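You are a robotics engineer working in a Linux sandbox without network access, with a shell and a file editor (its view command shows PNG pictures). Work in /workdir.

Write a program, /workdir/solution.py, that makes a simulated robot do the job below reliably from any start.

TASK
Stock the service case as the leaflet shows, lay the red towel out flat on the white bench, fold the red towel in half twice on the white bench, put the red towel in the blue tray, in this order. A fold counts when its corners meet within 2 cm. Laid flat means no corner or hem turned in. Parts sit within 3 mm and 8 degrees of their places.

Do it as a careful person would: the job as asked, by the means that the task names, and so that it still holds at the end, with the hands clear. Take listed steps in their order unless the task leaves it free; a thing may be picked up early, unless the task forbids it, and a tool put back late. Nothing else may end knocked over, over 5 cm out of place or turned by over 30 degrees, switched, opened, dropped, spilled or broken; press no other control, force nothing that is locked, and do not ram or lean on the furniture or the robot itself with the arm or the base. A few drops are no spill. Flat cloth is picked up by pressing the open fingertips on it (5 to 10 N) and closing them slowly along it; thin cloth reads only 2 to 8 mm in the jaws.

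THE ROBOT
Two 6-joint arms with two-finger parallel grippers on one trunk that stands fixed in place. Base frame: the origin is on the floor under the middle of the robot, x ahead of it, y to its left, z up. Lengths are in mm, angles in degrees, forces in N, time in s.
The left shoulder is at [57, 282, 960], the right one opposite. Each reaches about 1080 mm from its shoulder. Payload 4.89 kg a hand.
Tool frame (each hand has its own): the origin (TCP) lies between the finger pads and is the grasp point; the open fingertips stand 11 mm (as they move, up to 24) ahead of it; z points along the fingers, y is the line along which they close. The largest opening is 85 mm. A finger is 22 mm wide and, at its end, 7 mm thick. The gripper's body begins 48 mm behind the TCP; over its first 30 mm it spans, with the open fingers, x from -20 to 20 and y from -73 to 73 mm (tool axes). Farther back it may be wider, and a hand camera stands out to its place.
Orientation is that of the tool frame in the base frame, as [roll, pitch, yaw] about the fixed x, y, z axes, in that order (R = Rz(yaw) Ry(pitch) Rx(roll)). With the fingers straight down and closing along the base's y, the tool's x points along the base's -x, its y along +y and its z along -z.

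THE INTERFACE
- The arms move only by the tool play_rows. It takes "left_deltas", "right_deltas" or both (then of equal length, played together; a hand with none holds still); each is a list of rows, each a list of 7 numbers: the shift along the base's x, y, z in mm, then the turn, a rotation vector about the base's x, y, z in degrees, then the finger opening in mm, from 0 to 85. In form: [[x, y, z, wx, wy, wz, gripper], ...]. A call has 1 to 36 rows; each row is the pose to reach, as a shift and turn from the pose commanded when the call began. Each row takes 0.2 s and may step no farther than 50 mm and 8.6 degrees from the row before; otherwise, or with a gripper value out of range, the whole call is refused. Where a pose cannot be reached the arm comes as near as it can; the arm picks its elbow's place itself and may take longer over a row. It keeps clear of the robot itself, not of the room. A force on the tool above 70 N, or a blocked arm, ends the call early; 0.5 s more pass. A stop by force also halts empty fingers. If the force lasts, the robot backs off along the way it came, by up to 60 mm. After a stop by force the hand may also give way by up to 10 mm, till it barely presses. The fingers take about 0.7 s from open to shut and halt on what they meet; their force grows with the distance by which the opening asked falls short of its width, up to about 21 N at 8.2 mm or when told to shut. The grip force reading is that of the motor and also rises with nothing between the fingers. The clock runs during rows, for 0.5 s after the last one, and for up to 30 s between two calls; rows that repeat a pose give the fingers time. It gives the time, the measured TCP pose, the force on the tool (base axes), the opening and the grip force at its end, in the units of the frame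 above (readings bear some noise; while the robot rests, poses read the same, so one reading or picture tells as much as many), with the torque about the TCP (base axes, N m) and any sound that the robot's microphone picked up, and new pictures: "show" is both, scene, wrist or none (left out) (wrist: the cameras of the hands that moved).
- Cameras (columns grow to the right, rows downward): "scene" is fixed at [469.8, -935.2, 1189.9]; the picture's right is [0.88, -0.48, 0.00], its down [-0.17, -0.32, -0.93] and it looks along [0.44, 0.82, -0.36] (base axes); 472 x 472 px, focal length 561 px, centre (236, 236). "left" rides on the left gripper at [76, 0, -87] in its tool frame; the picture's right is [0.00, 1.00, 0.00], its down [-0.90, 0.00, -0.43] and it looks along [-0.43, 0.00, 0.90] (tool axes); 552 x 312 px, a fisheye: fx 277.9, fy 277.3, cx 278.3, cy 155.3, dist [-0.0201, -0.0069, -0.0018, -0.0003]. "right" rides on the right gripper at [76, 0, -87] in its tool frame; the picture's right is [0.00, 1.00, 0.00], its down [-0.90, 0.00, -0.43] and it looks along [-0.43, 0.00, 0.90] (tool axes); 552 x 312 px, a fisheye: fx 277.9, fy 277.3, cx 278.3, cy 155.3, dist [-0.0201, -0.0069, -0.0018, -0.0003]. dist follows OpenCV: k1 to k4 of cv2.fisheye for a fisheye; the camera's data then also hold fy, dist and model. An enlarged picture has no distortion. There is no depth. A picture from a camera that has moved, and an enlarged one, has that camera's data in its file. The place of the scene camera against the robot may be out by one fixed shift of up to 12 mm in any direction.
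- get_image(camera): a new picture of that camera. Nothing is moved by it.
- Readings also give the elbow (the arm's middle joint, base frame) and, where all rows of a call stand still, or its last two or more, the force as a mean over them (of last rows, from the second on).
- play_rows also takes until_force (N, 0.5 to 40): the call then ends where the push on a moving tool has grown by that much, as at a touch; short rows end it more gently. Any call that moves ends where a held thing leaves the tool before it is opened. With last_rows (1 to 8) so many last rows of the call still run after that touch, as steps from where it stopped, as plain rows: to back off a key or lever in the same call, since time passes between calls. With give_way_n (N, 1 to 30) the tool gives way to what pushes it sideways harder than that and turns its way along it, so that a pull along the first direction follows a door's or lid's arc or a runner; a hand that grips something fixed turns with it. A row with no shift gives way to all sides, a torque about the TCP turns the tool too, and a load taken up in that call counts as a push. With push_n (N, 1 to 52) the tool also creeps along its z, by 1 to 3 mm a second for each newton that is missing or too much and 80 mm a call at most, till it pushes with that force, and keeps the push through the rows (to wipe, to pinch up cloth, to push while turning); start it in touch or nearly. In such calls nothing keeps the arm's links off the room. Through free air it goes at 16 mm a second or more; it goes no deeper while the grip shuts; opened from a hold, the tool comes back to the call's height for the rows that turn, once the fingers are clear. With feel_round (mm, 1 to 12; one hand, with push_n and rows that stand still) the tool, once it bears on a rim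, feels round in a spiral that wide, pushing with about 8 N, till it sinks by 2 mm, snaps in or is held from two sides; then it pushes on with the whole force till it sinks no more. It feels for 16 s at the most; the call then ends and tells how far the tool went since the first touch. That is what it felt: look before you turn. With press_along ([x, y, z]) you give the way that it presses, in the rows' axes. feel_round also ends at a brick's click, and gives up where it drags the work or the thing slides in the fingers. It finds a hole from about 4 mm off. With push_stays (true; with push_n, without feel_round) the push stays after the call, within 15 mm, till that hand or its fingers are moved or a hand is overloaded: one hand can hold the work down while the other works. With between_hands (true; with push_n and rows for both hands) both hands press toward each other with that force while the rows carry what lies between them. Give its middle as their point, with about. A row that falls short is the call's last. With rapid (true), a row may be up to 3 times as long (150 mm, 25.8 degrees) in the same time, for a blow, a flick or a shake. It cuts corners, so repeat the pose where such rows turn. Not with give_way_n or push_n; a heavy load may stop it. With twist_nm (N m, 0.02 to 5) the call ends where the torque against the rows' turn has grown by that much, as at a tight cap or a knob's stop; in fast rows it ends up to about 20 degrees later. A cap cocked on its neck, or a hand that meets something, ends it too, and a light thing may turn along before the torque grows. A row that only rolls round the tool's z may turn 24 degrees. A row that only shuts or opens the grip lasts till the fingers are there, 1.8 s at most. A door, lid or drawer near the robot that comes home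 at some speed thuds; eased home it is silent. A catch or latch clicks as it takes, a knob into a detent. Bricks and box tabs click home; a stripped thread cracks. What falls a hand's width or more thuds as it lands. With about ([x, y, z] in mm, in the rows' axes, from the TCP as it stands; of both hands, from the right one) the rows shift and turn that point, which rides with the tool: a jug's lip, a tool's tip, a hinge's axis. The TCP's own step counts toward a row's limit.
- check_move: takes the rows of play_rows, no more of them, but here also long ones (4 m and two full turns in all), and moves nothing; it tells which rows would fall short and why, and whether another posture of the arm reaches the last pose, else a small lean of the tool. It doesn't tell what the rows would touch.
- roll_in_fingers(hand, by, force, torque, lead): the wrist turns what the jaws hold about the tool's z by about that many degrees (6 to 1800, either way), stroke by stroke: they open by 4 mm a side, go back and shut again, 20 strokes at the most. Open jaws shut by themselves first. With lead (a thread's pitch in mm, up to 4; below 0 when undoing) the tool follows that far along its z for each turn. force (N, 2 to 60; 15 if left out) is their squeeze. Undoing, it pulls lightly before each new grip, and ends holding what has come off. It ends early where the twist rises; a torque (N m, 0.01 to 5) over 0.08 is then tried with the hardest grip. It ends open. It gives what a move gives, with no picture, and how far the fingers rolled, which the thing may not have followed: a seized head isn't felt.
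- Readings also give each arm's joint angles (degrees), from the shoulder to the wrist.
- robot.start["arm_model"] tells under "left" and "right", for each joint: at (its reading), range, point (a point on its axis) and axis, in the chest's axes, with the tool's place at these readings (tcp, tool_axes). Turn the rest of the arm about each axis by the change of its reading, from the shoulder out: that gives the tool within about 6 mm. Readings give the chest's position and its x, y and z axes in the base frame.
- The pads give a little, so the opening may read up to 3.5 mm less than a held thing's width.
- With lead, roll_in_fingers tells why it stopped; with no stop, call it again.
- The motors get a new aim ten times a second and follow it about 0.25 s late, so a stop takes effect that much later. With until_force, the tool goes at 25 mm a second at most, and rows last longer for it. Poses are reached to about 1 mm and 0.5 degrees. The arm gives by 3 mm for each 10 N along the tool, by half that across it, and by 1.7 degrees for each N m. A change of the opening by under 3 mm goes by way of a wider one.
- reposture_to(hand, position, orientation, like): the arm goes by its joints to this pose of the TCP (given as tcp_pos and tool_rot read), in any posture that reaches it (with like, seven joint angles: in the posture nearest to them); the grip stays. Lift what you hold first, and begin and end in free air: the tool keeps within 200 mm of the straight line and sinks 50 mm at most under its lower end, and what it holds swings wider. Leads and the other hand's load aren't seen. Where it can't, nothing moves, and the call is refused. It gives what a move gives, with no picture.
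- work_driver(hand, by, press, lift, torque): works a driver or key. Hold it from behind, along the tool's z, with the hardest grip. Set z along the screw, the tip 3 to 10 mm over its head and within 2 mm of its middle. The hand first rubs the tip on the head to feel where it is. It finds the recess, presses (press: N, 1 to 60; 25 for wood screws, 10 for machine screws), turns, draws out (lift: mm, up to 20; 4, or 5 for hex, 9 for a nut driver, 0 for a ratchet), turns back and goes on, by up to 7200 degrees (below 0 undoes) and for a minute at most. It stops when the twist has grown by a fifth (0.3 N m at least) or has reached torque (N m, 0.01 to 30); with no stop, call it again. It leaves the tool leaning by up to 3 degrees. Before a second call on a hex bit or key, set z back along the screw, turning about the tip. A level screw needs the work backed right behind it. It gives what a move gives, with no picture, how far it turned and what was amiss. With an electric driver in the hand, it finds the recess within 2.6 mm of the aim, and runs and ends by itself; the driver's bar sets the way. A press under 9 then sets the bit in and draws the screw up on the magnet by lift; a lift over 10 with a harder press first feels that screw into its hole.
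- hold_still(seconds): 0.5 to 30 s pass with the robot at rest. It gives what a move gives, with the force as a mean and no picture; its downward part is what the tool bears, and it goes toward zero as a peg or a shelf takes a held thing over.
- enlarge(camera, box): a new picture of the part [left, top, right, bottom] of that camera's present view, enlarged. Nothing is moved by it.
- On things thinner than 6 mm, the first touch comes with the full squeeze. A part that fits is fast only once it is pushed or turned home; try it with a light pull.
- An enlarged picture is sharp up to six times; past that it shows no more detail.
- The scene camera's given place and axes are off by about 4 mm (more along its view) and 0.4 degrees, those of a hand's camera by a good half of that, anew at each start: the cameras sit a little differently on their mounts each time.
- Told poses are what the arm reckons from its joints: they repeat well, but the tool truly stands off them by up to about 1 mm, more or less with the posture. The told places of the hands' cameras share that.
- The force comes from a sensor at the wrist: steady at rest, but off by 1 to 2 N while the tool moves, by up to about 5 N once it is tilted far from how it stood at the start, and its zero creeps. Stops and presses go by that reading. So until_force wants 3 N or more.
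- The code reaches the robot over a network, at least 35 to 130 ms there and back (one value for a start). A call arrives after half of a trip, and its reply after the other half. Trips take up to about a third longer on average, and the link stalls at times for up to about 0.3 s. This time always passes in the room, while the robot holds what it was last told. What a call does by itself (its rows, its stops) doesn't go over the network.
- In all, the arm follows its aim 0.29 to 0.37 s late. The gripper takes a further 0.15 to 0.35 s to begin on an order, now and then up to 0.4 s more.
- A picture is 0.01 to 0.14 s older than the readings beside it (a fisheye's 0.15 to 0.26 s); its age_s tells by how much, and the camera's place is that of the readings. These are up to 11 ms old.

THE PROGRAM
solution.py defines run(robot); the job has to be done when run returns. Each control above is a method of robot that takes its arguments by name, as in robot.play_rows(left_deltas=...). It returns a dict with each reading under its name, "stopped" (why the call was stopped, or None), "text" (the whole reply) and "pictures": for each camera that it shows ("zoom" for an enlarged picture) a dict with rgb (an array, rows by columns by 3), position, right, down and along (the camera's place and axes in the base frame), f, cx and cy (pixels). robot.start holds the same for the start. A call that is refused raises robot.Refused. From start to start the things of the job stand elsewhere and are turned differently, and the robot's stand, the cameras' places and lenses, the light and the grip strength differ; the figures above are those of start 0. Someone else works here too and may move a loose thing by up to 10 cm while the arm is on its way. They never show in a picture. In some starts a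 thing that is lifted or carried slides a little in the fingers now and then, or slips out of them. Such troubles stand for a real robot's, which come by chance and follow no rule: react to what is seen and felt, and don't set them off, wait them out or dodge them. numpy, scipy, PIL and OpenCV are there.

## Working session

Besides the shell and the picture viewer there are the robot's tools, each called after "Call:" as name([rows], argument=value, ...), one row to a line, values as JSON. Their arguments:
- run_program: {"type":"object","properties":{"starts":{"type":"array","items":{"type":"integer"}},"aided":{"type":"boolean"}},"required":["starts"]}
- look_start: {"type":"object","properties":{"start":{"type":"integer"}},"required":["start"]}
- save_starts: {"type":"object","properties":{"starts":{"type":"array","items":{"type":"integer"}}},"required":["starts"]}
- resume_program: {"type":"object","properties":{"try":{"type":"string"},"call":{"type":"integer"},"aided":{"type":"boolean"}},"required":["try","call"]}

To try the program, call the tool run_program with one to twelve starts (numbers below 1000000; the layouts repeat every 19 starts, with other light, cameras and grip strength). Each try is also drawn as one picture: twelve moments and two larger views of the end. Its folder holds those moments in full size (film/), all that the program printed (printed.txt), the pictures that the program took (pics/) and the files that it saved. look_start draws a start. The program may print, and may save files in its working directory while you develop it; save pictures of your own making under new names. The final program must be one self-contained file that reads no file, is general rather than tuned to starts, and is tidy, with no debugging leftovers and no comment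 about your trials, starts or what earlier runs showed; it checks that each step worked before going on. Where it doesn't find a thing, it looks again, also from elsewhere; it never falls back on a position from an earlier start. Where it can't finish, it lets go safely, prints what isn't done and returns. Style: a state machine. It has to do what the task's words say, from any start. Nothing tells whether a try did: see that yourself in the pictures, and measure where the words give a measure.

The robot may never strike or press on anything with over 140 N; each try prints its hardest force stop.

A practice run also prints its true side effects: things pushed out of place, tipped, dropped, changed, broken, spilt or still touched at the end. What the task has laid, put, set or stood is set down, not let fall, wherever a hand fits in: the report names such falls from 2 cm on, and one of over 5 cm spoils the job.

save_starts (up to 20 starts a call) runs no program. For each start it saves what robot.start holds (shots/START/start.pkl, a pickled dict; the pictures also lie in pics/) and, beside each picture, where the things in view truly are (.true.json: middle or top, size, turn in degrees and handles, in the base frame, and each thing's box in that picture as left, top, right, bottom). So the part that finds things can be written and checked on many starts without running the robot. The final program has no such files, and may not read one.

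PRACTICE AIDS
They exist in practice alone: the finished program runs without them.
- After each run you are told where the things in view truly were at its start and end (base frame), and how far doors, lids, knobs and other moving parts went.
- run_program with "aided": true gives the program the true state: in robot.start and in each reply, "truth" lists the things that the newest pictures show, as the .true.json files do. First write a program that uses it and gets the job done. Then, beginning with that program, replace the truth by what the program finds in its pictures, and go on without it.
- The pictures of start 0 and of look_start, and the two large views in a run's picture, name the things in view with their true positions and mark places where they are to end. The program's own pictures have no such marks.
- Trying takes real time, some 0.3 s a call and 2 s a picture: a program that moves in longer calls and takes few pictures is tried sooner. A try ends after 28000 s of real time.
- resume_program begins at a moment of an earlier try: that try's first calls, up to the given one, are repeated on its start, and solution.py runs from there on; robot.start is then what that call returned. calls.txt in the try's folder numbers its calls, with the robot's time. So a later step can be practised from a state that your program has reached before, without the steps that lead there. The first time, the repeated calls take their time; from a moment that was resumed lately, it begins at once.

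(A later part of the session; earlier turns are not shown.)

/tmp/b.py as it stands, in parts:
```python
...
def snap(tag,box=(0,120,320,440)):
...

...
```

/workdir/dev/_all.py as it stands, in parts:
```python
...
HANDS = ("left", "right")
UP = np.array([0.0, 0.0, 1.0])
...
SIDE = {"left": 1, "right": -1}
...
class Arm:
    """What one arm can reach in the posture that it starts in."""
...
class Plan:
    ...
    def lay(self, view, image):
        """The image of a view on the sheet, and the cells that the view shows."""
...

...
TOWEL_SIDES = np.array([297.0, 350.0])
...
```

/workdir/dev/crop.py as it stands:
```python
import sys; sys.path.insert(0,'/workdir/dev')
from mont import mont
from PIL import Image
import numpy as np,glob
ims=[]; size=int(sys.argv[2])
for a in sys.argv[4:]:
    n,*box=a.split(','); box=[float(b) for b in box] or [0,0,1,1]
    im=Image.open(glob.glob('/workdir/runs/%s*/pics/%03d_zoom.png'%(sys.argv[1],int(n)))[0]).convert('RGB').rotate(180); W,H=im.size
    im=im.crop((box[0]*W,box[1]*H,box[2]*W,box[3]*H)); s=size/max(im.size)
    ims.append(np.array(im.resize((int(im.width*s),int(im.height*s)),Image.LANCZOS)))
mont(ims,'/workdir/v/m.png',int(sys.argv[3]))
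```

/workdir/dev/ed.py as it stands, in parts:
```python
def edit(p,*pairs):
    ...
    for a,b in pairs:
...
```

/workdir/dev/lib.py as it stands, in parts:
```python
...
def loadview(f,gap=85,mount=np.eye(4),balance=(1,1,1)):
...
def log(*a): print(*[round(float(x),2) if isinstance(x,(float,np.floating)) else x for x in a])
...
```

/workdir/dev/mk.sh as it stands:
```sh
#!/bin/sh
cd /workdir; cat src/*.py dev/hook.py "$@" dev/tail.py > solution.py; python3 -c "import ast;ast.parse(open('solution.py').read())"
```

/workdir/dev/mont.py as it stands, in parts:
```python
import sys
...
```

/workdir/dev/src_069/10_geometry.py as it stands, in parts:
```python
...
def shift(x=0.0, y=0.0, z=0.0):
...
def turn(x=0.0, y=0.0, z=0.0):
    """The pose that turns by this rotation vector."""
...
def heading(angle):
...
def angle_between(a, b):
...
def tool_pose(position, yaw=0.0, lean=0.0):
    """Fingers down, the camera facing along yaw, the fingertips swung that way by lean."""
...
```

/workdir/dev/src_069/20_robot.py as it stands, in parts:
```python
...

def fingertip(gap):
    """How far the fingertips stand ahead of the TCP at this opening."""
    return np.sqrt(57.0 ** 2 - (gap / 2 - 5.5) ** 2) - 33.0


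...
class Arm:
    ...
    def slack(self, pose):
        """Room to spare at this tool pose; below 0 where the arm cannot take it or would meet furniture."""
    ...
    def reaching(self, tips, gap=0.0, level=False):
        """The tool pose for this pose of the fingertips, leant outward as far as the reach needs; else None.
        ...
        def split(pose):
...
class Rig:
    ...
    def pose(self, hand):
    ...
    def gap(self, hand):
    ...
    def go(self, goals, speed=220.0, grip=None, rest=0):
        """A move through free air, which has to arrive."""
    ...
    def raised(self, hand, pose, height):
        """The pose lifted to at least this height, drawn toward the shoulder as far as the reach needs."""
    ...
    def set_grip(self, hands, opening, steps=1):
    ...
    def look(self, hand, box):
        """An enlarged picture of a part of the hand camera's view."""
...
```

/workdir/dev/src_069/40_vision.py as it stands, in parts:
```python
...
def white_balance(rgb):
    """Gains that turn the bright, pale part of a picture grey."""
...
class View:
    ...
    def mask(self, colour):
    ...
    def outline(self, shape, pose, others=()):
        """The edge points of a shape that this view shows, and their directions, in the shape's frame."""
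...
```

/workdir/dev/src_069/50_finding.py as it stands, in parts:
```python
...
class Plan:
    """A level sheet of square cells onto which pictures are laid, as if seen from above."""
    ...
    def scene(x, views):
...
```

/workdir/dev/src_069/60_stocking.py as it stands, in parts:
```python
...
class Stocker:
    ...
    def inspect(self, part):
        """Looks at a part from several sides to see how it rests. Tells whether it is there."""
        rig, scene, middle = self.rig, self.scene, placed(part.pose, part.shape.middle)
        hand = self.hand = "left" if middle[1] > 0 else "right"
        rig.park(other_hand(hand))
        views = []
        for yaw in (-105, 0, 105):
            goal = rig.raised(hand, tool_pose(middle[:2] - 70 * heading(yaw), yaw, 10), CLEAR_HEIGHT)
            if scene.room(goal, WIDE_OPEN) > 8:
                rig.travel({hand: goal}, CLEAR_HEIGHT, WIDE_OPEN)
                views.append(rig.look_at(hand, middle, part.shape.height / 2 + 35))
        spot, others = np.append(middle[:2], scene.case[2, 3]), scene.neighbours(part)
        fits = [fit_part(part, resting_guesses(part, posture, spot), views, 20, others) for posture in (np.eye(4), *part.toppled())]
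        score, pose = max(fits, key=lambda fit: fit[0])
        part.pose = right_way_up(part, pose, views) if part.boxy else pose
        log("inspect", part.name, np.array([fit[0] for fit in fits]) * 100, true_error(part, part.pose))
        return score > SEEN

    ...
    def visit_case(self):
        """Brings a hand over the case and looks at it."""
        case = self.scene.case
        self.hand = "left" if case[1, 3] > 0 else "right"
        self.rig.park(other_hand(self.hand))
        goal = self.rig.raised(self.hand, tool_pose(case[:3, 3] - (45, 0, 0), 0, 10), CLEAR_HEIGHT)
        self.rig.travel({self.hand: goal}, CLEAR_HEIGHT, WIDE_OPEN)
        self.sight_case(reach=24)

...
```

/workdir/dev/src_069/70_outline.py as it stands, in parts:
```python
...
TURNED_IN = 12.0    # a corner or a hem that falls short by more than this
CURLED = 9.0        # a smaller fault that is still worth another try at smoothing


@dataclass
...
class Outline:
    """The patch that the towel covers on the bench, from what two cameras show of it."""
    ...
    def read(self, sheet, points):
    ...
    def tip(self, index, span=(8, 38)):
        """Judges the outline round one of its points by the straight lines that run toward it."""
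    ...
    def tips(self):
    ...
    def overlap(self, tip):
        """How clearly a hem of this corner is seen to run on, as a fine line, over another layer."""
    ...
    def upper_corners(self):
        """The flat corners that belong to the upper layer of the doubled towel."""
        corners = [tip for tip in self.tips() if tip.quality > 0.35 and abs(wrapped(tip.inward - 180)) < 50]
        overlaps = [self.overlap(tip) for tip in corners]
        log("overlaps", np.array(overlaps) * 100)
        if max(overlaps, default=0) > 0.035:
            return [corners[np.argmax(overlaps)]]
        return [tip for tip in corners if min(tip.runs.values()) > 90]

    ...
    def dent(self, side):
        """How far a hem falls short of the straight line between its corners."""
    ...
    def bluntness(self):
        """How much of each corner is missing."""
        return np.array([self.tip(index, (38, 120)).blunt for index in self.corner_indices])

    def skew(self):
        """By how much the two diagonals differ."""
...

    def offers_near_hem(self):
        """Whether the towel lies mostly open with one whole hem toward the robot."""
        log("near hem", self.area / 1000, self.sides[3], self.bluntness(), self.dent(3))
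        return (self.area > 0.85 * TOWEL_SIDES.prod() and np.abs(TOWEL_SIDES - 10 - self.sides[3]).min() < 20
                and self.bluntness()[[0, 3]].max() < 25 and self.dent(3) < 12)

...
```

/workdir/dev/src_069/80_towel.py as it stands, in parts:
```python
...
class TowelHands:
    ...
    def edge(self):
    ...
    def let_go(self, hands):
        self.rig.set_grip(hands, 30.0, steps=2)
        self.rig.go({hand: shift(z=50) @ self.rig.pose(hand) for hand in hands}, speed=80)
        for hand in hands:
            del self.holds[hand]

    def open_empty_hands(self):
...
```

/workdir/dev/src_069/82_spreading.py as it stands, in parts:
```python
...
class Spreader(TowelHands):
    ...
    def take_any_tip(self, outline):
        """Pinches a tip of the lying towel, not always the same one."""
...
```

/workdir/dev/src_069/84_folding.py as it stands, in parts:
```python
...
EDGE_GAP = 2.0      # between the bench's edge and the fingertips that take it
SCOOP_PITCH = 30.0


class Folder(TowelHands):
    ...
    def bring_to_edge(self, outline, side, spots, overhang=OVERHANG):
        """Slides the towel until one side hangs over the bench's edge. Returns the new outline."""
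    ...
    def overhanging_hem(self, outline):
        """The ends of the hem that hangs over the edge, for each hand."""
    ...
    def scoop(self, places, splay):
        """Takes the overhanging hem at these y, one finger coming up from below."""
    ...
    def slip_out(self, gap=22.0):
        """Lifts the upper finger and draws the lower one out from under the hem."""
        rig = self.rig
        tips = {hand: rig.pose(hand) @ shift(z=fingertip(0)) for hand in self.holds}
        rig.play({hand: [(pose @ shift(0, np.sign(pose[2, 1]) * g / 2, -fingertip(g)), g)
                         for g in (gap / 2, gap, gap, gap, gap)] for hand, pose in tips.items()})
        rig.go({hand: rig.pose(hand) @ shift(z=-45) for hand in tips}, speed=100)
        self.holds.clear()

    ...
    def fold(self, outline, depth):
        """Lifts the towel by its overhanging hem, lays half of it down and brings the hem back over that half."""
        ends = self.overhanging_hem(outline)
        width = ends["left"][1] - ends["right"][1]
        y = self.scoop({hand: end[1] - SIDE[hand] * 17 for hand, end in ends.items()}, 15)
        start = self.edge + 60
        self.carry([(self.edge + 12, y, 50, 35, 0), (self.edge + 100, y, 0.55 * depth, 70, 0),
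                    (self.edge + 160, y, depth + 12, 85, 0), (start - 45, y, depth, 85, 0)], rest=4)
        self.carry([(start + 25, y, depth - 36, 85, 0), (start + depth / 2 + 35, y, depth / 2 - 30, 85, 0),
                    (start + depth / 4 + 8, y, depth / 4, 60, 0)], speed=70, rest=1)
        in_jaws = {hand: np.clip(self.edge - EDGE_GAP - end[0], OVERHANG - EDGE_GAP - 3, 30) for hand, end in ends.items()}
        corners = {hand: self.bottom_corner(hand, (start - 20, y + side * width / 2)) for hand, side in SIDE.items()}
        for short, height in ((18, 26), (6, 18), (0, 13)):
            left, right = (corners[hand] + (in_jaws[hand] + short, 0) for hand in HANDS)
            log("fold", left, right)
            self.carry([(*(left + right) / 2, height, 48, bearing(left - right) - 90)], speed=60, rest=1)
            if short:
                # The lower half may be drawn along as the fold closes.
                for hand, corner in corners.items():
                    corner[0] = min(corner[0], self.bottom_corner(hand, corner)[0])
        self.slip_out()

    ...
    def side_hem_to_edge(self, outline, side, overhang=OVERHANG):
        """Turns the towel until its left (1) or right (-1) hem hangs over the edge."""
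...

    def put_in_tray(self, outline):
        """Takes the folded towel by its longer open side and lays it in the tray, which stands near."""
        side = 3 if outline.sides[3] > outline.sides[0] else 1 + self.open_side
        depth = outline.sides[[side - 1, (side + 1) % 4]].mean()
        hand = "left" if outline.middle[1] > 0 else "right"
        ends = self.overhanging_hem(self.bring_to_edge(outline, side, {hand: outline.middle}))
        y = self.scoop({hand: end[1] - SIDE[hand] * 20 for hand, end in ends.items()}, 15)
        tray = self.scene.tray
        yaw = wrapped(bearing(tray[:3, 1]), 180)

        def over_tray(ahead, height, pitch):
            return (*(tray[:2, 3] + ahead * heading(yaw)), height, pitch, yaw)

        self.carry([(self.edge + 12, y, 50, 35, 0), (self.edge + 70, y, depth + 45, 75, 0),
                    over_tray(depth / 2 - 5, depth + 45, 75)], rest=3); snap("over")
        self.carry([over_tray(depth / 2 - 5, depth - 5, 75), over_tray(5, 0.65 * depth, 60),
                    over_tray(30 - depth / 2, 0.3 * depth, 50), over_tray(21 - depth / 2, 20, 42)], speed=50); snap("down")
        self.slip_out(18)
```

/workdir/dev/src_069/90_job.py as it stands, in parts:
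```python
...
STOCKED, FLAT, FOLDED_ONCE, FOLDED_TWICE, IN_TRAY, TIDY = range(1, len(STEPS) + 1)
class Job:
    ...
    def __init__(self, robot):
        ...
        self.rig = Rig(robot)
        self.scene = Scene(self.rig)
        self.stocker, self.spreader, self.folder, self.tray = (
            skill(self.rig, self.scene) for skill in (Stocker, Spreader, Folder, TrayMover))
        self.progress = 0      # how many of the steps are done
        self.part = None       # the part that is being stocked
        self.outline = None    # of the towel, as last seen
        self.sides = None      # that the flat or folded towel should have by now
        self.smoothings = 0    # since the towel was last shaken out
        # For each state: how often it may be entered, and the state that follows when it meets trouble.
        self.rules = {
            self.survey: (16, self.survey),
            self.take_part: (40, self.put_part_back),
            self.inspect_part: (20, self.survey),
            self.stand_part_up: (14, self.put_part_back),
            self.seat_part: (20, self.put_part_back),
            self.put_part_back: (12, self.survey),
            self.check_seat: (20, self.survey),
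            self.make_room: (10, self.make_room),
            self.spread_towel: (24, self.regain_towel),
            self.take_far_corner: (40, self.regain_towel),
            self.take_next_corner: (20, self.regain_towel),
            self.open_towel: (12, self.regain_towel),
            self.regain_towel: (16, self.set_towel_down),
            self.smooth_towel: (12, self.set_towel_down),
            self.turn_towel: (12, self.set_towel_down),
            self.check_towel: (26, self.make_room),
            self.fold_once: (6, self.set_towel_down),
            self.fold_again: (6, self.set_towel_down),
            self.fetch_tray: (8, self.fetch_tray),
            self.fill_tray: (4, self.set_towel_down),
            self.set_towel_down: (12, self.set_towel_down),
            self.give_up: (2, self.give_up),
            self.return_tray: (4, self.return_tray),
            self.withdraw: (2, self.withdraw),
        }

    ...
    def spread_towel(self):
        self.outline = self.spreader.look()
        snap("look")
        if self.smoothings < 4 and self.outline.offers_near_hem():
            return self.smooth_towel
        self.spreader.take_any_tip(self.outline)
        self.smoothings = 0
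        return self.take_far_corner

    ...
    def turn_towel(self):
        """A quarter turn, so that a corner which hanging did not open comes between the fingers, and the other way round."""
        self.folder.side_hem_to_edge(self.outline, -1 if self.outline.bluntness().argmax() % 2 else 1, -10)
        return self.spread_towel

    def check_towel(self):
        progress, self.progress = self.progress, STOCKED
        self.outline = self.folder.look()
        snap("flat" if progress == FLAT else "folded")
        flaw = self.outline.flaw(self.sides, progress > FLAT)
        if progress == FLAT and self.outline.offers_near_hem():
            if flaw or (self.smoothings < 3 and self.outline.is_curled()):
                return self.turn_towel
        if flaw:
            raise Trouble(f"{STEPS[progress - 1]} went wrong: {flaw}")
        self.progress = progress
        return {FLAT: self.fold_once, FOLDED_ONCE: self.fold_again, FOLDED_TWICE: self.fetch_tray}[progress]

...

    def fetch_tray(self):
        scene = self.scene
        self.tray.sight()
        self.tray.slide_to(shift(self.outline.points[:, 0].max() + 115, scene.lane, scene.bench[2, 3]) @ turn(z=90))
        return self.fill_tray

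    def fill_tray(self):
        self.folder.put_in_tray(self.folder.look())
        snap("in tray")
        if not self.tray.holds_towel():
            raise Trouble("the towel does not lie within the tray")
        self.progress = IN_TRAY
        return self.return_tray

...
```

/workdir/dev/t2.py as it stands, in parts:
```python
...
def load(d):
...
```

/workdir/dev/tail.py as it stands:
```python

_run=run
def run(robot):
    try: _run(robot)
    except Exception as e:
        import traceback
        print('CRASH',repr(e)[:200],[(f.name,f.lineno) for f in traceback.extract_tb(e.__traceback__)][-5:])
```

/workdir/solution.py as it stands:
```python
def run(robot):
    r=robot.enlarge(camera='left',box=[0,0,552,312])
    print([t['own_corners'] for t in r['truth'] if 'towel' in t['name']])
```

View /workdir/v/m.png

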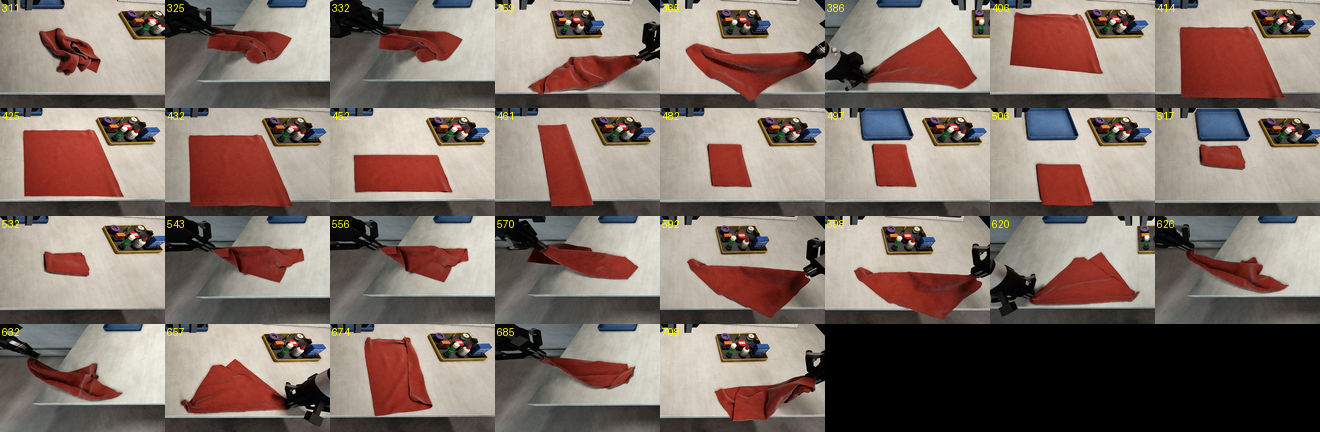

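```bash
cd /workdir && python3 - <<'E'
import glob,ast,numpy as np
for tag in ('over','laid'):
  out=[]
  for d in sorted(glob.glob('runs/*/log.txt')):
    for l in open(d):
        w=l.split()
        if w[2]==tag and "'[[" in l:
            C=np.array(ast.literal_eval(l.split("'")[1])); out.append('%s%s'%(l[l.rindex('['):].strip().replace(' ',''),'z%d'%np.ptp(C[:,2]) if tag=='over' else ''))
  print(tag,' '.join(out[-45:]))
E
cat > dev/outl.py <<'E'
exec(open('/workdir/dev/lib.py').read())
def outline_of(run,ns,y=30):
    V=[loadview(glob.glob('/workdir/runs/%s*/pics/%03d_zoom.png'%(run,n))[0],8) for n in ns]
    for v in V: v.rgb=v.rgb*np.float32(white_balance(v.rgb))
    plan=Plan(np.array([785,y,742.]),np.array([250,300]),742,1.0); covers=[]
    for view in V:
        red,shown=plan.lay(view,view.mask('red')); covers.append(np.where(shown,red,np.nan))
    covers=np.nan_to_num(np.where(np.isnan(covers),covers[::-1],covers))>0.5
    return Outline(plan,covers,plan.lay(view,view.rgb[...,0])[0])
E
cat > /tmp/a.py <<'E'
exec(open('dev/outl.py').read())
for n in (387,445,475,586,621,659,695,741,774,800,833,869,1042,1075,1109):
    o=outline_of('069_start135',[n])
    print(n,[(np.int_(t.point).tolist(),int(t.inward),'a%d b%.0f q%.2f o%.3f'%(t.angle,t.blunt,t.quality,o.overlap(t)),[int(r) for r in t.runs.values()]) for t in o.tips() if t.point[0]>o.points[:,0].max()-70])
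for n in (403,494,514,523,526,546,552,1128,1147,1176,1207):
    o=outline_of('069_start135',[n,n+1]); print(n,round(o.area/TOWEL_SIDES.prod(),2),np.int_(o.sides),np.int_(o.bluntness()),[int(o.dent(s)) for s in range(4)],int(o.skew()))
E
python3 /tmp/a.py; python3 dev/crop.py 069_start135 300 5 $(for n in 586 621 659 695 741 774 800 833 869; do echo $n,.25,.25,.75,.6; done) 403,.1,.1,.75,.7 494,.1,.1,.75,.7 514,.1,.1,.75,.7 523,.1,.1,.75,.7 546,.1,.1,.75,.7 1207,.1,.1,.75,.7
```

```text
387 [([826, -25], 165, 'a94 b2 q0.76 o0.016', [79, 100]), ([815, 97], 187, 'a89 b1 q0.88 o0.120', [100, 62])]
445 [([841, 16], 175, 'a85 b3 q0.65 o0.014', [100, 79])]
475 [([790, -8], 145, 'a161 b0 q0.05 o0.000', [47, 100]), ([823, 50], 178, 'a88 b1 q0.85 o0.197', [100, 63])]
586 [([835, -9], 173, 'a78 b8 q0.23 o0.086', [61, 71]), ([827, 80], 184, 'a84 b3 q0.59 o0.018', [100, 51])]
621 [([831, -14], 169, 'a96 b6 q0.37 o0.117', [73, 100]), ([814, 70], 178, 'a140 b2 q0.11 o0.013', [47, 41])]
659 [([825, -1], 163, 'a84 b7 q0.27 o0.077', [70, 45]), ([828, 104], 192, 'a86 b1 q0.88 o0.030', [65, 63])]
695 [([817, -23], 160, 'a93 b7 q0.29 o0.120', [51, 61]), ([819, 65], 172, 'a88 b1 q0.81 o0.015', [76, 42])]
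741 [([831, -12], 178, 'a101 b5 q0.30 o0.154', [63, 40]), ([817, 92], 192, 'a86 b1 q0.84 o0.020', [71, 56])]
774 [([846, -66], 150, 'a92 b7 q0.29 o0.016', [51, 64]), ([824, 68], 192, 'a119 b0 q0.18 o0.022', [67, 39])]
800 [([816, -18], 160, 'a104 b4 q0.24 o0.020', [43, 44]), ([832, 82], 193, 'a83 b1 q0.80 o0.020', [65, 69])]
833 [([818, -24], 158, 'a120 b2 q0.20 o0.014', [40, 73]), ([819, 2], 196, 'a119 b2 q0.20 o0.121', [41, 41]), ([829, 66], 177, 'a91 b1 q0.91 o0.013', [65, 54])]
869 [([823, 13], 183, 'a106 b4 q0.32 o0.102', [67, 41]), ([811, 114], 199, 'a79 b2 q0.66 o0.025', [64, 63])]
1042 [([792, 84], 211, 'a132 b1 q0.15 o0.018', [60, 53])]
1075 [([808, -26], 182, 'a122 b0 q0.21 o0.069', [54, 41]), ([796, 29], 205, 'a148 b1 q0.08 o0.019', [100, 44])]
1109 [([794, 4], 164, 'a159 b6 q0.05 o0.006', [41, 40]), ([833, 110], 197, 'a81 b1 q0.76 o0.145', [82, 100])]
403 0.78 [350 224 346 244] [0 3 1 1] [0, 5, 9, 1] 6
494 0.96 [331 272 350 286] [3 4 1 2] [0, 4, 0, 0] 0
514 0.96 [343 295 320 284] [1 0 0 0] [1, 0, 4, 2] 22
523 0.96 [288 343 287 304] [1 1 3 6] [1, 0, 0, 0] 32
526 0.96 [288 343 289 304] [2 1 2 5] [3, 0, 0, 0] 32
546 0.95 [283 342 289 304] [3 0 4 3] [4, 0, 0, 0] 35
552 0.95 [281 344 287 304] [1 1 5 5] [5, 0, 0, 0] 36
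1128 0.94 [349 273 351 283] [2 4 0 0] [2, 15, 6, 3] 0
1147 0.97 [356 298 346 284] [0 5 1 5] [6, 12, 7, 0] 16
1176 0.97 [290 334 289 343] [3 0 7 0] [0, 2, 0, 2] 19
1207 0.98 [355 296 356 287] [0 4 1 0] [3, 11, 6, 2] 12Traceback (most recent call last):
  File "<stdin>", line 7, in <module>
IndexError: list index out of range
```

View /workdir/v/m.png

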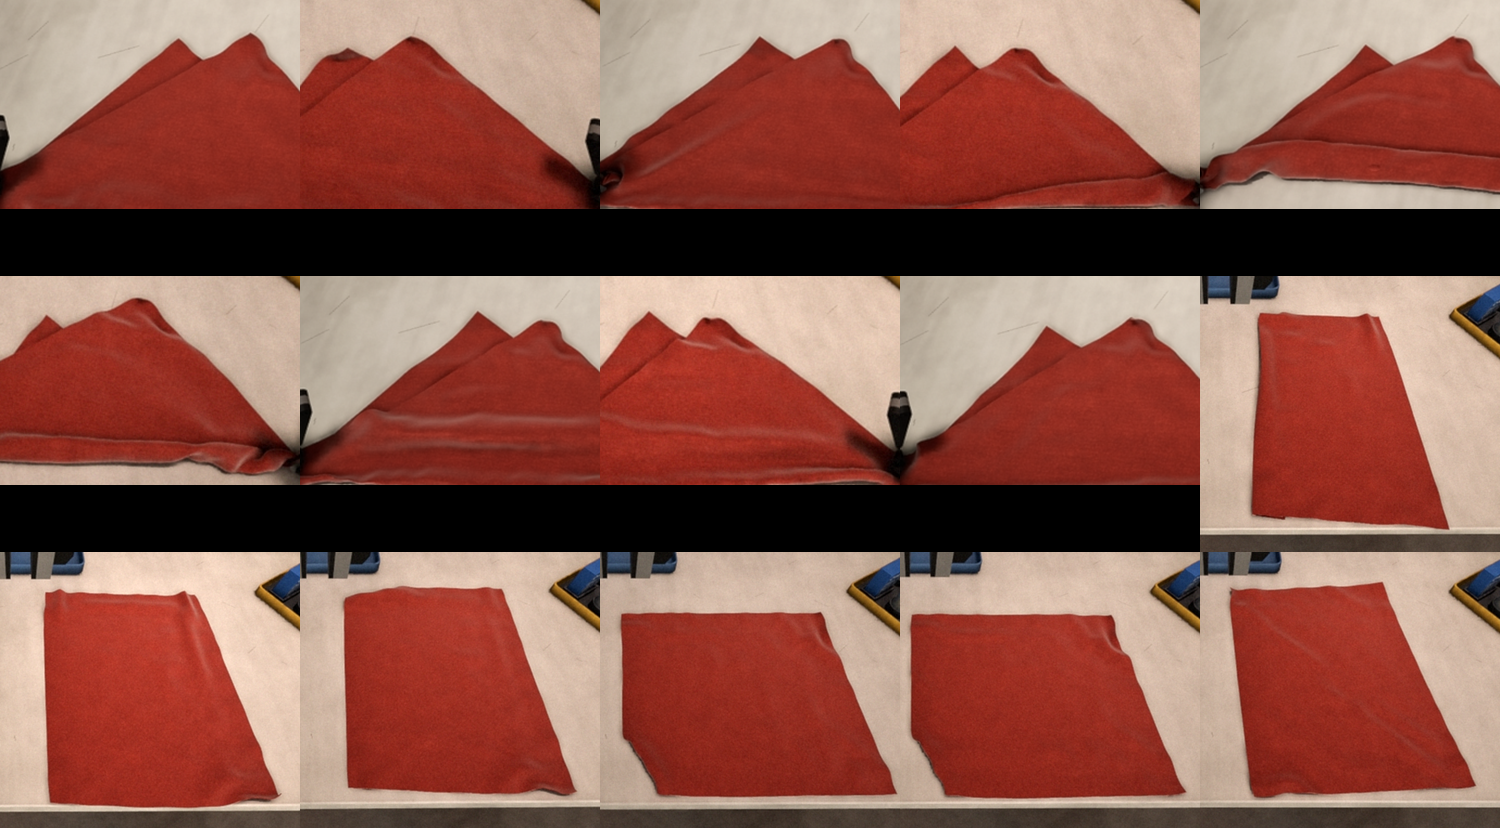

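```bash
cd /workdir && python3 - <<'E'
import glob,ast,numpy as np
for tag in ('over','laid'):
  out=[]
  for d in sorted(glob.glob('runs/*/log.txt')):
    for l in open(d):
        w=l.split()
        if w[2:3]==[tag] and "'[[" in l:
            C=np.array(ast.literal_eval(l.split("'")[1])); out.append('%s%s'%(l[l.rindex('['):].strip().replace(' ',''),'z%d'%np.ptp(C[:,2]) if tag=='over' else ''))
  print(tag,' '.join(out[-40:]))
E
grep -A1 "near hem" runs/0{38,42,43,44,56,68}*/log.txt | grep -B1 "twist" | grep "near hem" | awk '$5>80' | sed 's/runs.//; s/.log.txt:[0-9.]* / /; s/near hem//' | tr -s ' '; grep -c "STATE open_towel" runs/0{44,56,68}*/log.txt | cut -d: -f2 | tr '\n' ' '
```

```text
over [4.1,85.3]z24 [4.1,4.1]z14 [4.0,4.0]z9 [4.3,4.0]z10 [3.9,3.9]z4 [3.9,3.9]z7 [4.3,4.0]z3 [4.5,4.5]z5 [4.3,4.3]z7 [4.4,4.0]z10 [4.5,4.5]z12 [4.8,4.0]z7 [4.1,4.1]z12 [4.1,4.1]z7 [4.1,4.1]z9 [4.8,3.9]z4 [3.9,3.9]z11 [4.8,3.9]z4 [3.1,4.1]z22 [4.5,3.9]z4 [5.3,3.9]z4 [4.8,4.4]z5 [4.2,4.2]z4 [4.1,4.1]z6 [4.1,4.1]z3 [3.9,3.9]z4 [5.2,4.5]z7 [4.6,4.2]z5 [4.1,4.1]z10
laid [2.0,2.0] [1.6,1.6] [1.6,1.6] [2.0,2.0] [1.9,1.9] [1.6,1.9] [2.0,2.0] [1.9,1.9] [1.9,1.9] [2.0,2.0] [2.1,1.6] [1.7,1.7] [1.4,1.4] [1.9,1.6] [1.7,2.0] [2.9,7.9] [2.0,1.5] [2.4,2.0] [2.0,1.5] [1.5,2.0] [2.0,2.0] [1.6,2.4] [1.6,2.0] [2.0,1.6] [1.7,1.7] [2.0,2.0] [2.0,1.5] [1.7,1.7] [1.5,2.1] [2.0,1.5] [1.5,1.9] [1.5,2.0] [1.5,1.5] [1.6,1.6] [2.1,2.1] [1.5,1.5] [1.5,1.9] [1.5,1.9] [1.9,1.5] [1.5,1.5]
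056_start58 v152 101.26 345.1 [26.7 0.8 0.4 1.2] 0.0
1 1 1 1 1 1 1 3 1 1 1 1 0 1 1 3 1 1 1 1 4 1 
```

```bash
cd /workdir && ls runs/069_start132/film | tr '\n' ' '; sed -n '651,704p' runs/069_start132/calls.txt | awk '{printf "%s:%s ",$1,$2}'; python3 dev/mont.py $(ls runs/069_start132/film/* | sort -V | tail -4) runs/069_start132/pics/708_zoom.png -c 3 -s 0.7
```

```text
00_0s.png 01_65s.png 02_106s.png 03_169s.png 04_237s.png 05_334s.png 06_465s.png 07_645s.png 08_854s.png 09_1063s.png 10_1246s.png 11_1445s.png 651:1343.0 652:1346.8 653:1348.9 654:1352.6 655:1353.5 656:1355.5 657:1359.8 658:1361.1 659:1362.4 660:1363.8 661:1365.0 662:1366.4 663:1367.7 664:1369.0 665:1370.3 666:1371.6 667:1373.0 668:1374.3 669:1375.6 670:1376.9 671:1379.0 672:1380.5 673:1382.1 674:1383.0 675:1384.5 676:1385.4 677:1386.9 678:1387.9 679:1389.4 680:1390.3 681:1391.8 682:1392.7 683:1394.2 684:1395.1 685:1396.7 686:1397.6 687:1399.1 688:1400.0 689:1401.5 690:1402.5 691:1404.0 692:1404.9 693:1406.4 694:1407.3 695:1408.9 696:1409.8 697:1411.3 698:1412.2 699:1413.8 700:1414.7 701:1418.7 702:1422.2 703:1422.3 704:1425.3 
```

View /workdir/v/m.png

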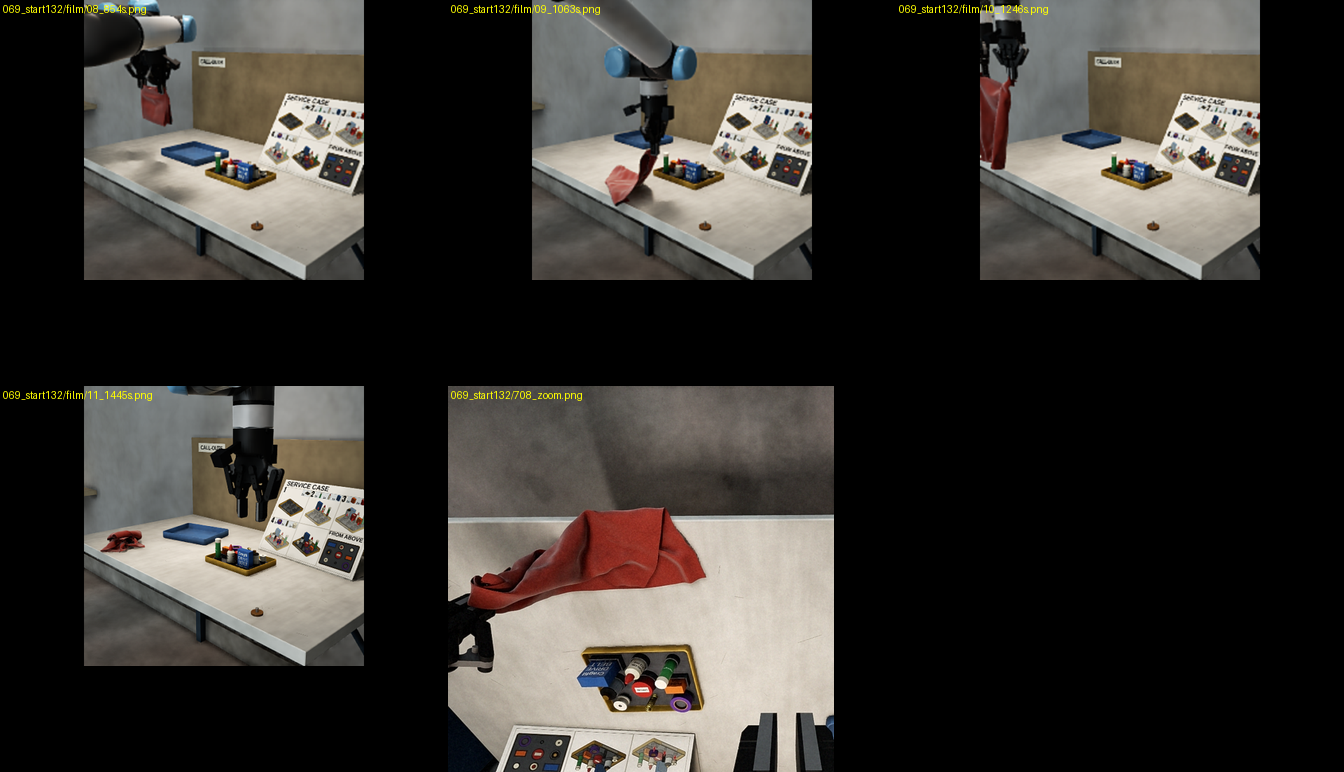

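```bash
cd /workdir && cat > /tmp/a.py <<'E'
exec(open('dev/lib.py').read())
st=pickle.load(open('shots/18/start.pkl','rb')); A={h:Arm(st['arm_model'][h],np.array(st['chest position'])) for h in HANDS}
for a in A.values(): a.bench=shift(945,50,740)
for lane in (30,224,320):
  for span in (200,290,380):
    for h in HANDS:
      o=[]
      for yaw in (-120,-60,0,60,120):
        p=A[h].reaching(tool_pose((710,lane+SIDE[h]*span/2,1090),yaw))
        o.append(None if p is None else (int(angle_between(p[:3,2],-UP)),int(A[h].slack(shift(z=50)@p))))
      print(lane,span,h,o)
def holds(w): return {h:shift(y=SIDE[h]*w/2)@turn(z=-SIDE[h]*15)@turn(y=90)@turn(z=SIDE[h]*90) for h in HANDS}
for lane in (30,130,224,320):
  for tx in (845,860,910,937):
    d=145; o=[]
    for x,z,p in ((d/2-5,d+45,75),(d/2-5,d-5,75),(5,.65*d,60),(30-d/2,.3*d,50),(21-d/2,20,42)):
      t={h:shift(tx+x,lane,740+z)@turn(y=p)@H for h,H in holds(135).items()}; r={h:A[h].reaching(t[h]) for h in HANDS}
      o.append([None if r[h] is None else int(round(angle_between(r[h][:3,2],t[h][:3,2]))) for h in HANDS])
    print(lane,tx,o)
print(st['arm_model']['right']['range'], st['chest position'])
E
python3 /tmp/a.py
```

```text
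30 200 left [(0, 62), (0, 62), (0, 62), (0, 62), (0, 62)]
30 200 right [(0, 40), (0, 40), (0, 40), (0, 40), (0, 40)]
30 290 left [(0, 76), (0, 76), (0, 76), (0, 76), (0, 76)]
30 290 right [(0, 57), (0, 57), (0, 57), (0, 57), (0, 57)]
30 380 left [(0, 87), (0, 87), (0, 87), (0, 87), (0, 87)]
30 380 right [(0, 71), (0, 71), (0, 71), (0, 71), (0, 71)]
224 200 left [(0, 106), (0, 106), (0, 106), (0, 106), (0, 106)]
224 200 right [(7, -12), (7, -12), (7, -12), (7, -12), (7, -12)]
224 290 left [(0, 110), (0, 110), (0, 110), (0, 110), (0, 110)]
224 290 right [(1, -18), (1, -18), (1, -18), (1, -18), (1, -18)]
224 380 left [(0, 111), (0, 111), (0, 111), (0, 111), (0, 111)]
224 380 right [(0, -5), (0, -5), (0, -5), (0, -5), (0, -5)]
320 200 left [(0, 111), (0, 111), (0, 111), (0, 111), (0, 111)]
320 200 right [(17, -19), (17, -19), (18, -19), (18, -19), (17, -19)]
320 290 left [(0, 99), (0, 110), (0, 110), (0, 110), (0, 110)]
320 290 right [(14, -12), (14, -12), (14, -12), (14, -12), (14, -12)]
320 380 left [(0, 87), (0, 106), (0, 106), (0, 106), (0, 106)]
320 380 right [(7, -16), (7, -16), (7, -16), (7, -16), (7, -16)]
30 845 [[0, 0], [0, 0], [0, 0], [0, 0], [0, 0]]
30 860 [[0, 0], [0, 0], [0, 0], [0, 0], [0, 0]]
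30 910 [[0, 6], [0, 2], [0, 0], [0, 0], [0, 0]]
30 937 [[6, 12], [4, 10], [0, 0], [0, 0], [0, 0]]
130 845 [[0, 0], [0, 0], [0, 0], [0, 0], [0, 0]]
130 860 [[0, 4], [0, 2], [0, 0], [0, 0], [0, 0]]
130 910 [[0, 16], [0, 14], [0, 0], [0, 0], [0, 0]]
130 937 [[2, 22], [0, 20], [0, 0], [0, 0], [0, 0]]
224 845 [[0, 12], [0, 10], [0, 0], [0, 0], [0, 0]]
224 860 [[0, 16], [0, 14], [0, 0], [0, 0], [0, 0]]
224 910 [[0, 32], [0, 30], [0, 0], [0, 0], [0, 0]]
224 937 [[0, None], [0, None], [0, 4], [0, 0], [0, 0]]
320 845 [[0, 32], [0, 32], [0, 0], [0, 0], [0, 0]]
320 860 [[0, 42], [0, 44], [0, 4], [0, 0], [0, 0]]
320 910 [[0, None], [0, None], [0, 24], [0, 0], [0, 0]]
320 937 [[0, None], [0, None], [0, None], [0, 8], [0, 2]]
[[-170.0, 170.0], [-95.0, 112.0], [0.0, 0.0], [2.0, 164.0], [-66.0, 273.0], [-170.0, 170.0], [-175.0, 175.0]] [0.2, 0.1, 959.8]
```

```bash
cd /workdir && cat > /tmp/e.py <<'E'
exec(open('dev/ed.py').read())
edit('src/80_towel.py',
('''        self.rig.set_grip(hands, 30.0, steps=2)
        self.rig.go({hand: shift(z=50) @ self.rig.pose(hand) for hand in hands}, speed=80)
        for hand in hands:
            del self.holds[hand]
''','''        rig = self.rig
        rig.set_grip(hands, 30.0, steps=2)
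        for hand in hands:
            del self.holds[hand]
        rig.go({hand: rig.raised(hand, rig.pose(hand), rig.pose(hand)[2, 3] + 50) for hand in hands}, speed=80)
'''))
edit('src/70_outline.py',
('''CURLED = 9.0        # a smaller fault that is still worth another try at smoothing
''','''CURLED = 9.0        # a smaller fault that is still worth another try at smoothing
FLAP = 18.0         # a corner that falls this short is folded, and the jaws would only crease it
'''),
('''if tip.quality > 0.35 and abs(wrapped''','''if tip.quality > 0.18 and abs(wrapped'''),
('''        overlaps = [self.overlap(tip) for tip in corners]
''','''        overlaps = [self.overlap(tip) * min(tip.quality / 0.35, 1) for tip in corners]
'''),
('''if min(tip.runs.values()) > 90]''','''if tip.quality > 0.35 and min(tip.runs.values()) > 90]'''),
('''        """How much of each corner is missing."""
        return np.array([self.tip(index, (38, 120)).blunt for index in self.corner_indices])
''','''        """How much of each corner is missing, judged by its two hems and, more leniently, by the rectangle round all."""
        bounds = np.array([(self.points @ heading(self.yaw + a)).max() for a in range(-180, 180, 45)])
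        shortfalls = (bounds[::2] + np.roll(bounds[::2], -1)) / np.sqrt(2) - bounds[1::2]
        return np.maximum([self.tip(index, (38, 120)).blunt for index in self.corner_indices], shortfalls - 8)
'''),
('''    def offers_near_hem(self):
        """Whether the towel lies mostly open with one whole hem toward the robot."""
''','''    def is_mostly_open(self):
        return self.area > 0.85 * TOWEL_SIDES.prod()

    def offers_near_hem(self):
        """Whether one whole hem lies toward the robot."""
'''),
('''        return (self.area > 0.85 * TOWEL_SIDES.prod() and np.abs(TOWEL_SIDES - 10 - self.sides[3]).min() < 20
                and self.bluntness()[[0, 3]].max() < 25 and self.dent(3) < 12)''',
'''        return (np.abs(TOWEL_SIDES - 10 - self.sides[3]).min() < 20
                and self.bluntness()[[0, 3]].max() < FLAP and self.dent(3) < TURNED_IN)'''))
edit('src/84_folding.py',
('''SCOOP_PITCH = 30.0
''','''SCOOP_PITCH = 30.0
FOUR_LAYERS = 3.7   # the least opening of jaws that hold the twice folded towel whole
'''),
('''    def put_in_tray(self, outline):
        """Takes the folded towel by its longer open side and lays it in the tray, which stands near."""
        side = 3 if outline.sides[3] > outline.sides[0] else 1 + self.open_side
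        depth = outline.sides[[side - 1, (side + 1) % 4]].mean()
        hand = "left" if outline.middle[1] > 0 else "right"
        ends = self.overhanging_hem(self.bring_to_edge(outline, side, {hand: outline.middle}))
        y = self.scoop({hand: end[1] - SIDE[hand] * 20 for hand, end in ends.items()}, 15)
        tray = self.scene.tray
''','''    def open_side_to_edge(self, outline):
        """Slides the twice folded towel until the longer of its open sides hangs over the edge."""
        side = 3 if outline.sides[3] > outline.sides[0] else 1 + self.open_side
        return self.bring_to_edge(outline, side, {nearer_hand(outline.middle): outline.middle})

    def put_in_tray(self, outline):
        """Lays the folded towel in the tray, which stands near. Tells whether it did: not if a layer falls short."""
        y = self.scoop({hand: end[1] - SIDE[hand] * 20 for hand, end in self.overhanging_hem(outline).items()}, 15)
        log("layers", [self.rig.gap(hand) for hand in HANDS])
        if any(self.rig.gap(hand) < FOUR_LAYERS for hand in HANDS):
            self.slip_out()
            return False
        tray, depth = self.scene.tray, outline.length
'''),
('''        self.slip_out(18)
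''','''        self.slip_out(18)
        return True
'''),
('''        start = self.edge + 60
''','''        log("layers", [self.rig.gap(hand) for hand in HANDS])
        start = self.edge + 60
'''))
edit('src/20_robot.py',('''def fingertip(gap):''','''def nearer_hand(point):
    return "left" if point[1] > 0 else "right"


def fingertip(gap):'''))
edit('src/86_tray.py',('hand = "left" if middle[1] > 0 else "right"','hand = nearer_hand(middle)'))
edit('src/60_stocking.py',('hand = self.hand = "left" if middle[1] > 0 else "right"','hand = self.hand = nearer_hand(middle)'),
('self.hand = "left" if case[1, 3] > 0 else "right"','self.hand = nearer_hand(case[:3, 3])'))
edit('src/90_job.py',
('''self.smoothings = 0    # since the towel was last shaken out''','''self.smoothings = 0    # how often it was turned or laid afresh since it was last lifted by a tip'''),
('''            self.spread_towel: (24, self.regain_towel),
''','''            self.spread_towel: (40, self.regain_towel),
            self.take_first_tip: (20, self.regain_towel),
'''),
('self.smooth_towel: (12,','self.smooth_towel: (16,'),
('self.turn_towel: (12, self.set_towel_down)','self.turn_towel: (24, self.take_first_tip)'),
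('self.check_towel: (26,','self.check_towel: (32,'),
('''            self.fetch_tray: (8, self.fetch_tray),
''','''            self.ready_towel: (6, self.set_towel_down),
            self.fetch_tray: (8, self.fetch_tray),
'''),
('''        if self.smoothings < 4 and self.outline.offers_near_hem():
            return self.smooth_towel
        self.spreader.take_any_tip(self.outline)
''','''        if self.smoothings > 6 or not self.outline.is_mostly_open():
            return self.take_first_tip
        return self.smooth_towel if self.outline.offers_near_hem() else self.turn_towel

    def take_first_tip(self):
        self.spreader.take_any_tip(self.spreader.look())
'''),
('''        """A quarter turn, so that a corner which hanging did not open comes between the fingers, and the other way round."""
        self.folder.side_hem_to_edge(self.outline, -1 if self.outline.bluntness().argmax() % 2 else 1, -10)
''','''        """A quarter turn, after which the worst corner will hang free; a curl that hung in vain comes between the jaws."""
        self.smoothings += 1
        bluntness = self.outline.bluntness()
        hems = (1, 1, -1, -1) if bluntness.max() > FLAP else (1, -1, 1, -1)
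        self.folder.side_hem_to_edge(self.outline, hems[bluntness.argmax()], -10)
'''),
('progress == FLAT and self.outline.offers_near_hem():','progress == FLAT and self.outline.is_mostly_open():'),
('FOLDED_TWICE: self.fetch_tray}','FOLDED_TWICE: self.ready_towel}'),
('''    def fetch_tray(self):''','''    def ready_towel(self):
        self.outline = self.folder.open_side_to_edge(self.outline)
        snap("ready")
        return self.fetch_tray

    def fetch_tray(self):'''),
('self.outline.points[:, 0].max() + 115','self.outline.points[:, 0].max() + 120'),
('''        self.folder.put_in_tray(self.folder.look())
''','''        if not self.folder.put_in_tray(self.folder.look()):
            print("fill_tray: a layer of the folded towel falls short")
            self.progress = STOCKED
            return self.make_room
'''))
E
python3 /tmp/e.py; cat > /tmp/a.py <<'E'
exec(open('dev/outl.py').read())
log=lambda *a:None
for n in (387,445,475,586,621,659,695,741,774,800,833,869,1014,1042,1075,1109):
    o=outline_of('069_start135',[n]); print(n,[np.int_(t.point).tolist() for t in o.upper_corners()],end='; ')
print()
for n in (403,494,514,523,526,546,552,1128,1147,1176,1207,1235,1263):
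    o=outline_of('069_start135',[n,n+1]); print(n,o.is_mostly_open(),o.offers_near_hem(),o.bluntness().round(),int(o.skew()))
E
python3 /tmp/a.py
```

```text
387 [[815, 97]]; 445 []; 475 [[823, 50]]; 586 [[835, -9]]; 621 [[831, -14]]; 659 [[825, -1]]; 695 [[817, -23]]; 741 [[831, -12]]; 774 []; 800 []; 833 [[819, 2]]; 869 [[823, 13]]; 1014 [[712, -128]]; 1042 []; 1075 [[808, -26]]; 1109 [[833, 110]]; 
403 False False [1. 9. 1. 1.] 6
494 True True [ 6. 12.  2.  2.] 0
514 True True [ 2.  0. 12.  1.] 22
523 True False [ 2.  2.  3. 26.] 32
526 True False [ 3.  1.  3. 25.] 32
546 True False [ 3.  1.  5. 27.] 35
552 True False [ 2.  1.  6. 28.] 36
1128 True True [2. 4. 1. 1.] 0
1147 True True [ 1.  6.  2. 11.] 16
1176 True True [4. 0. 8. 1.] 19
1207 True True [1. 5. 1. 3.] 12
1235 False True [2. 2. 1. 4.] 6
1263 False False [ 1.  3. 10.  6.] 8
```

```bash
cd /workdir && dev/mk.sh && python3 dev/names.py solution.py | grep -v "^unused\|__dict__"; rm -rf dev/src_071; cp -r src dev/src_071
```

```text
once __post_init__
once report
once resume_job
```

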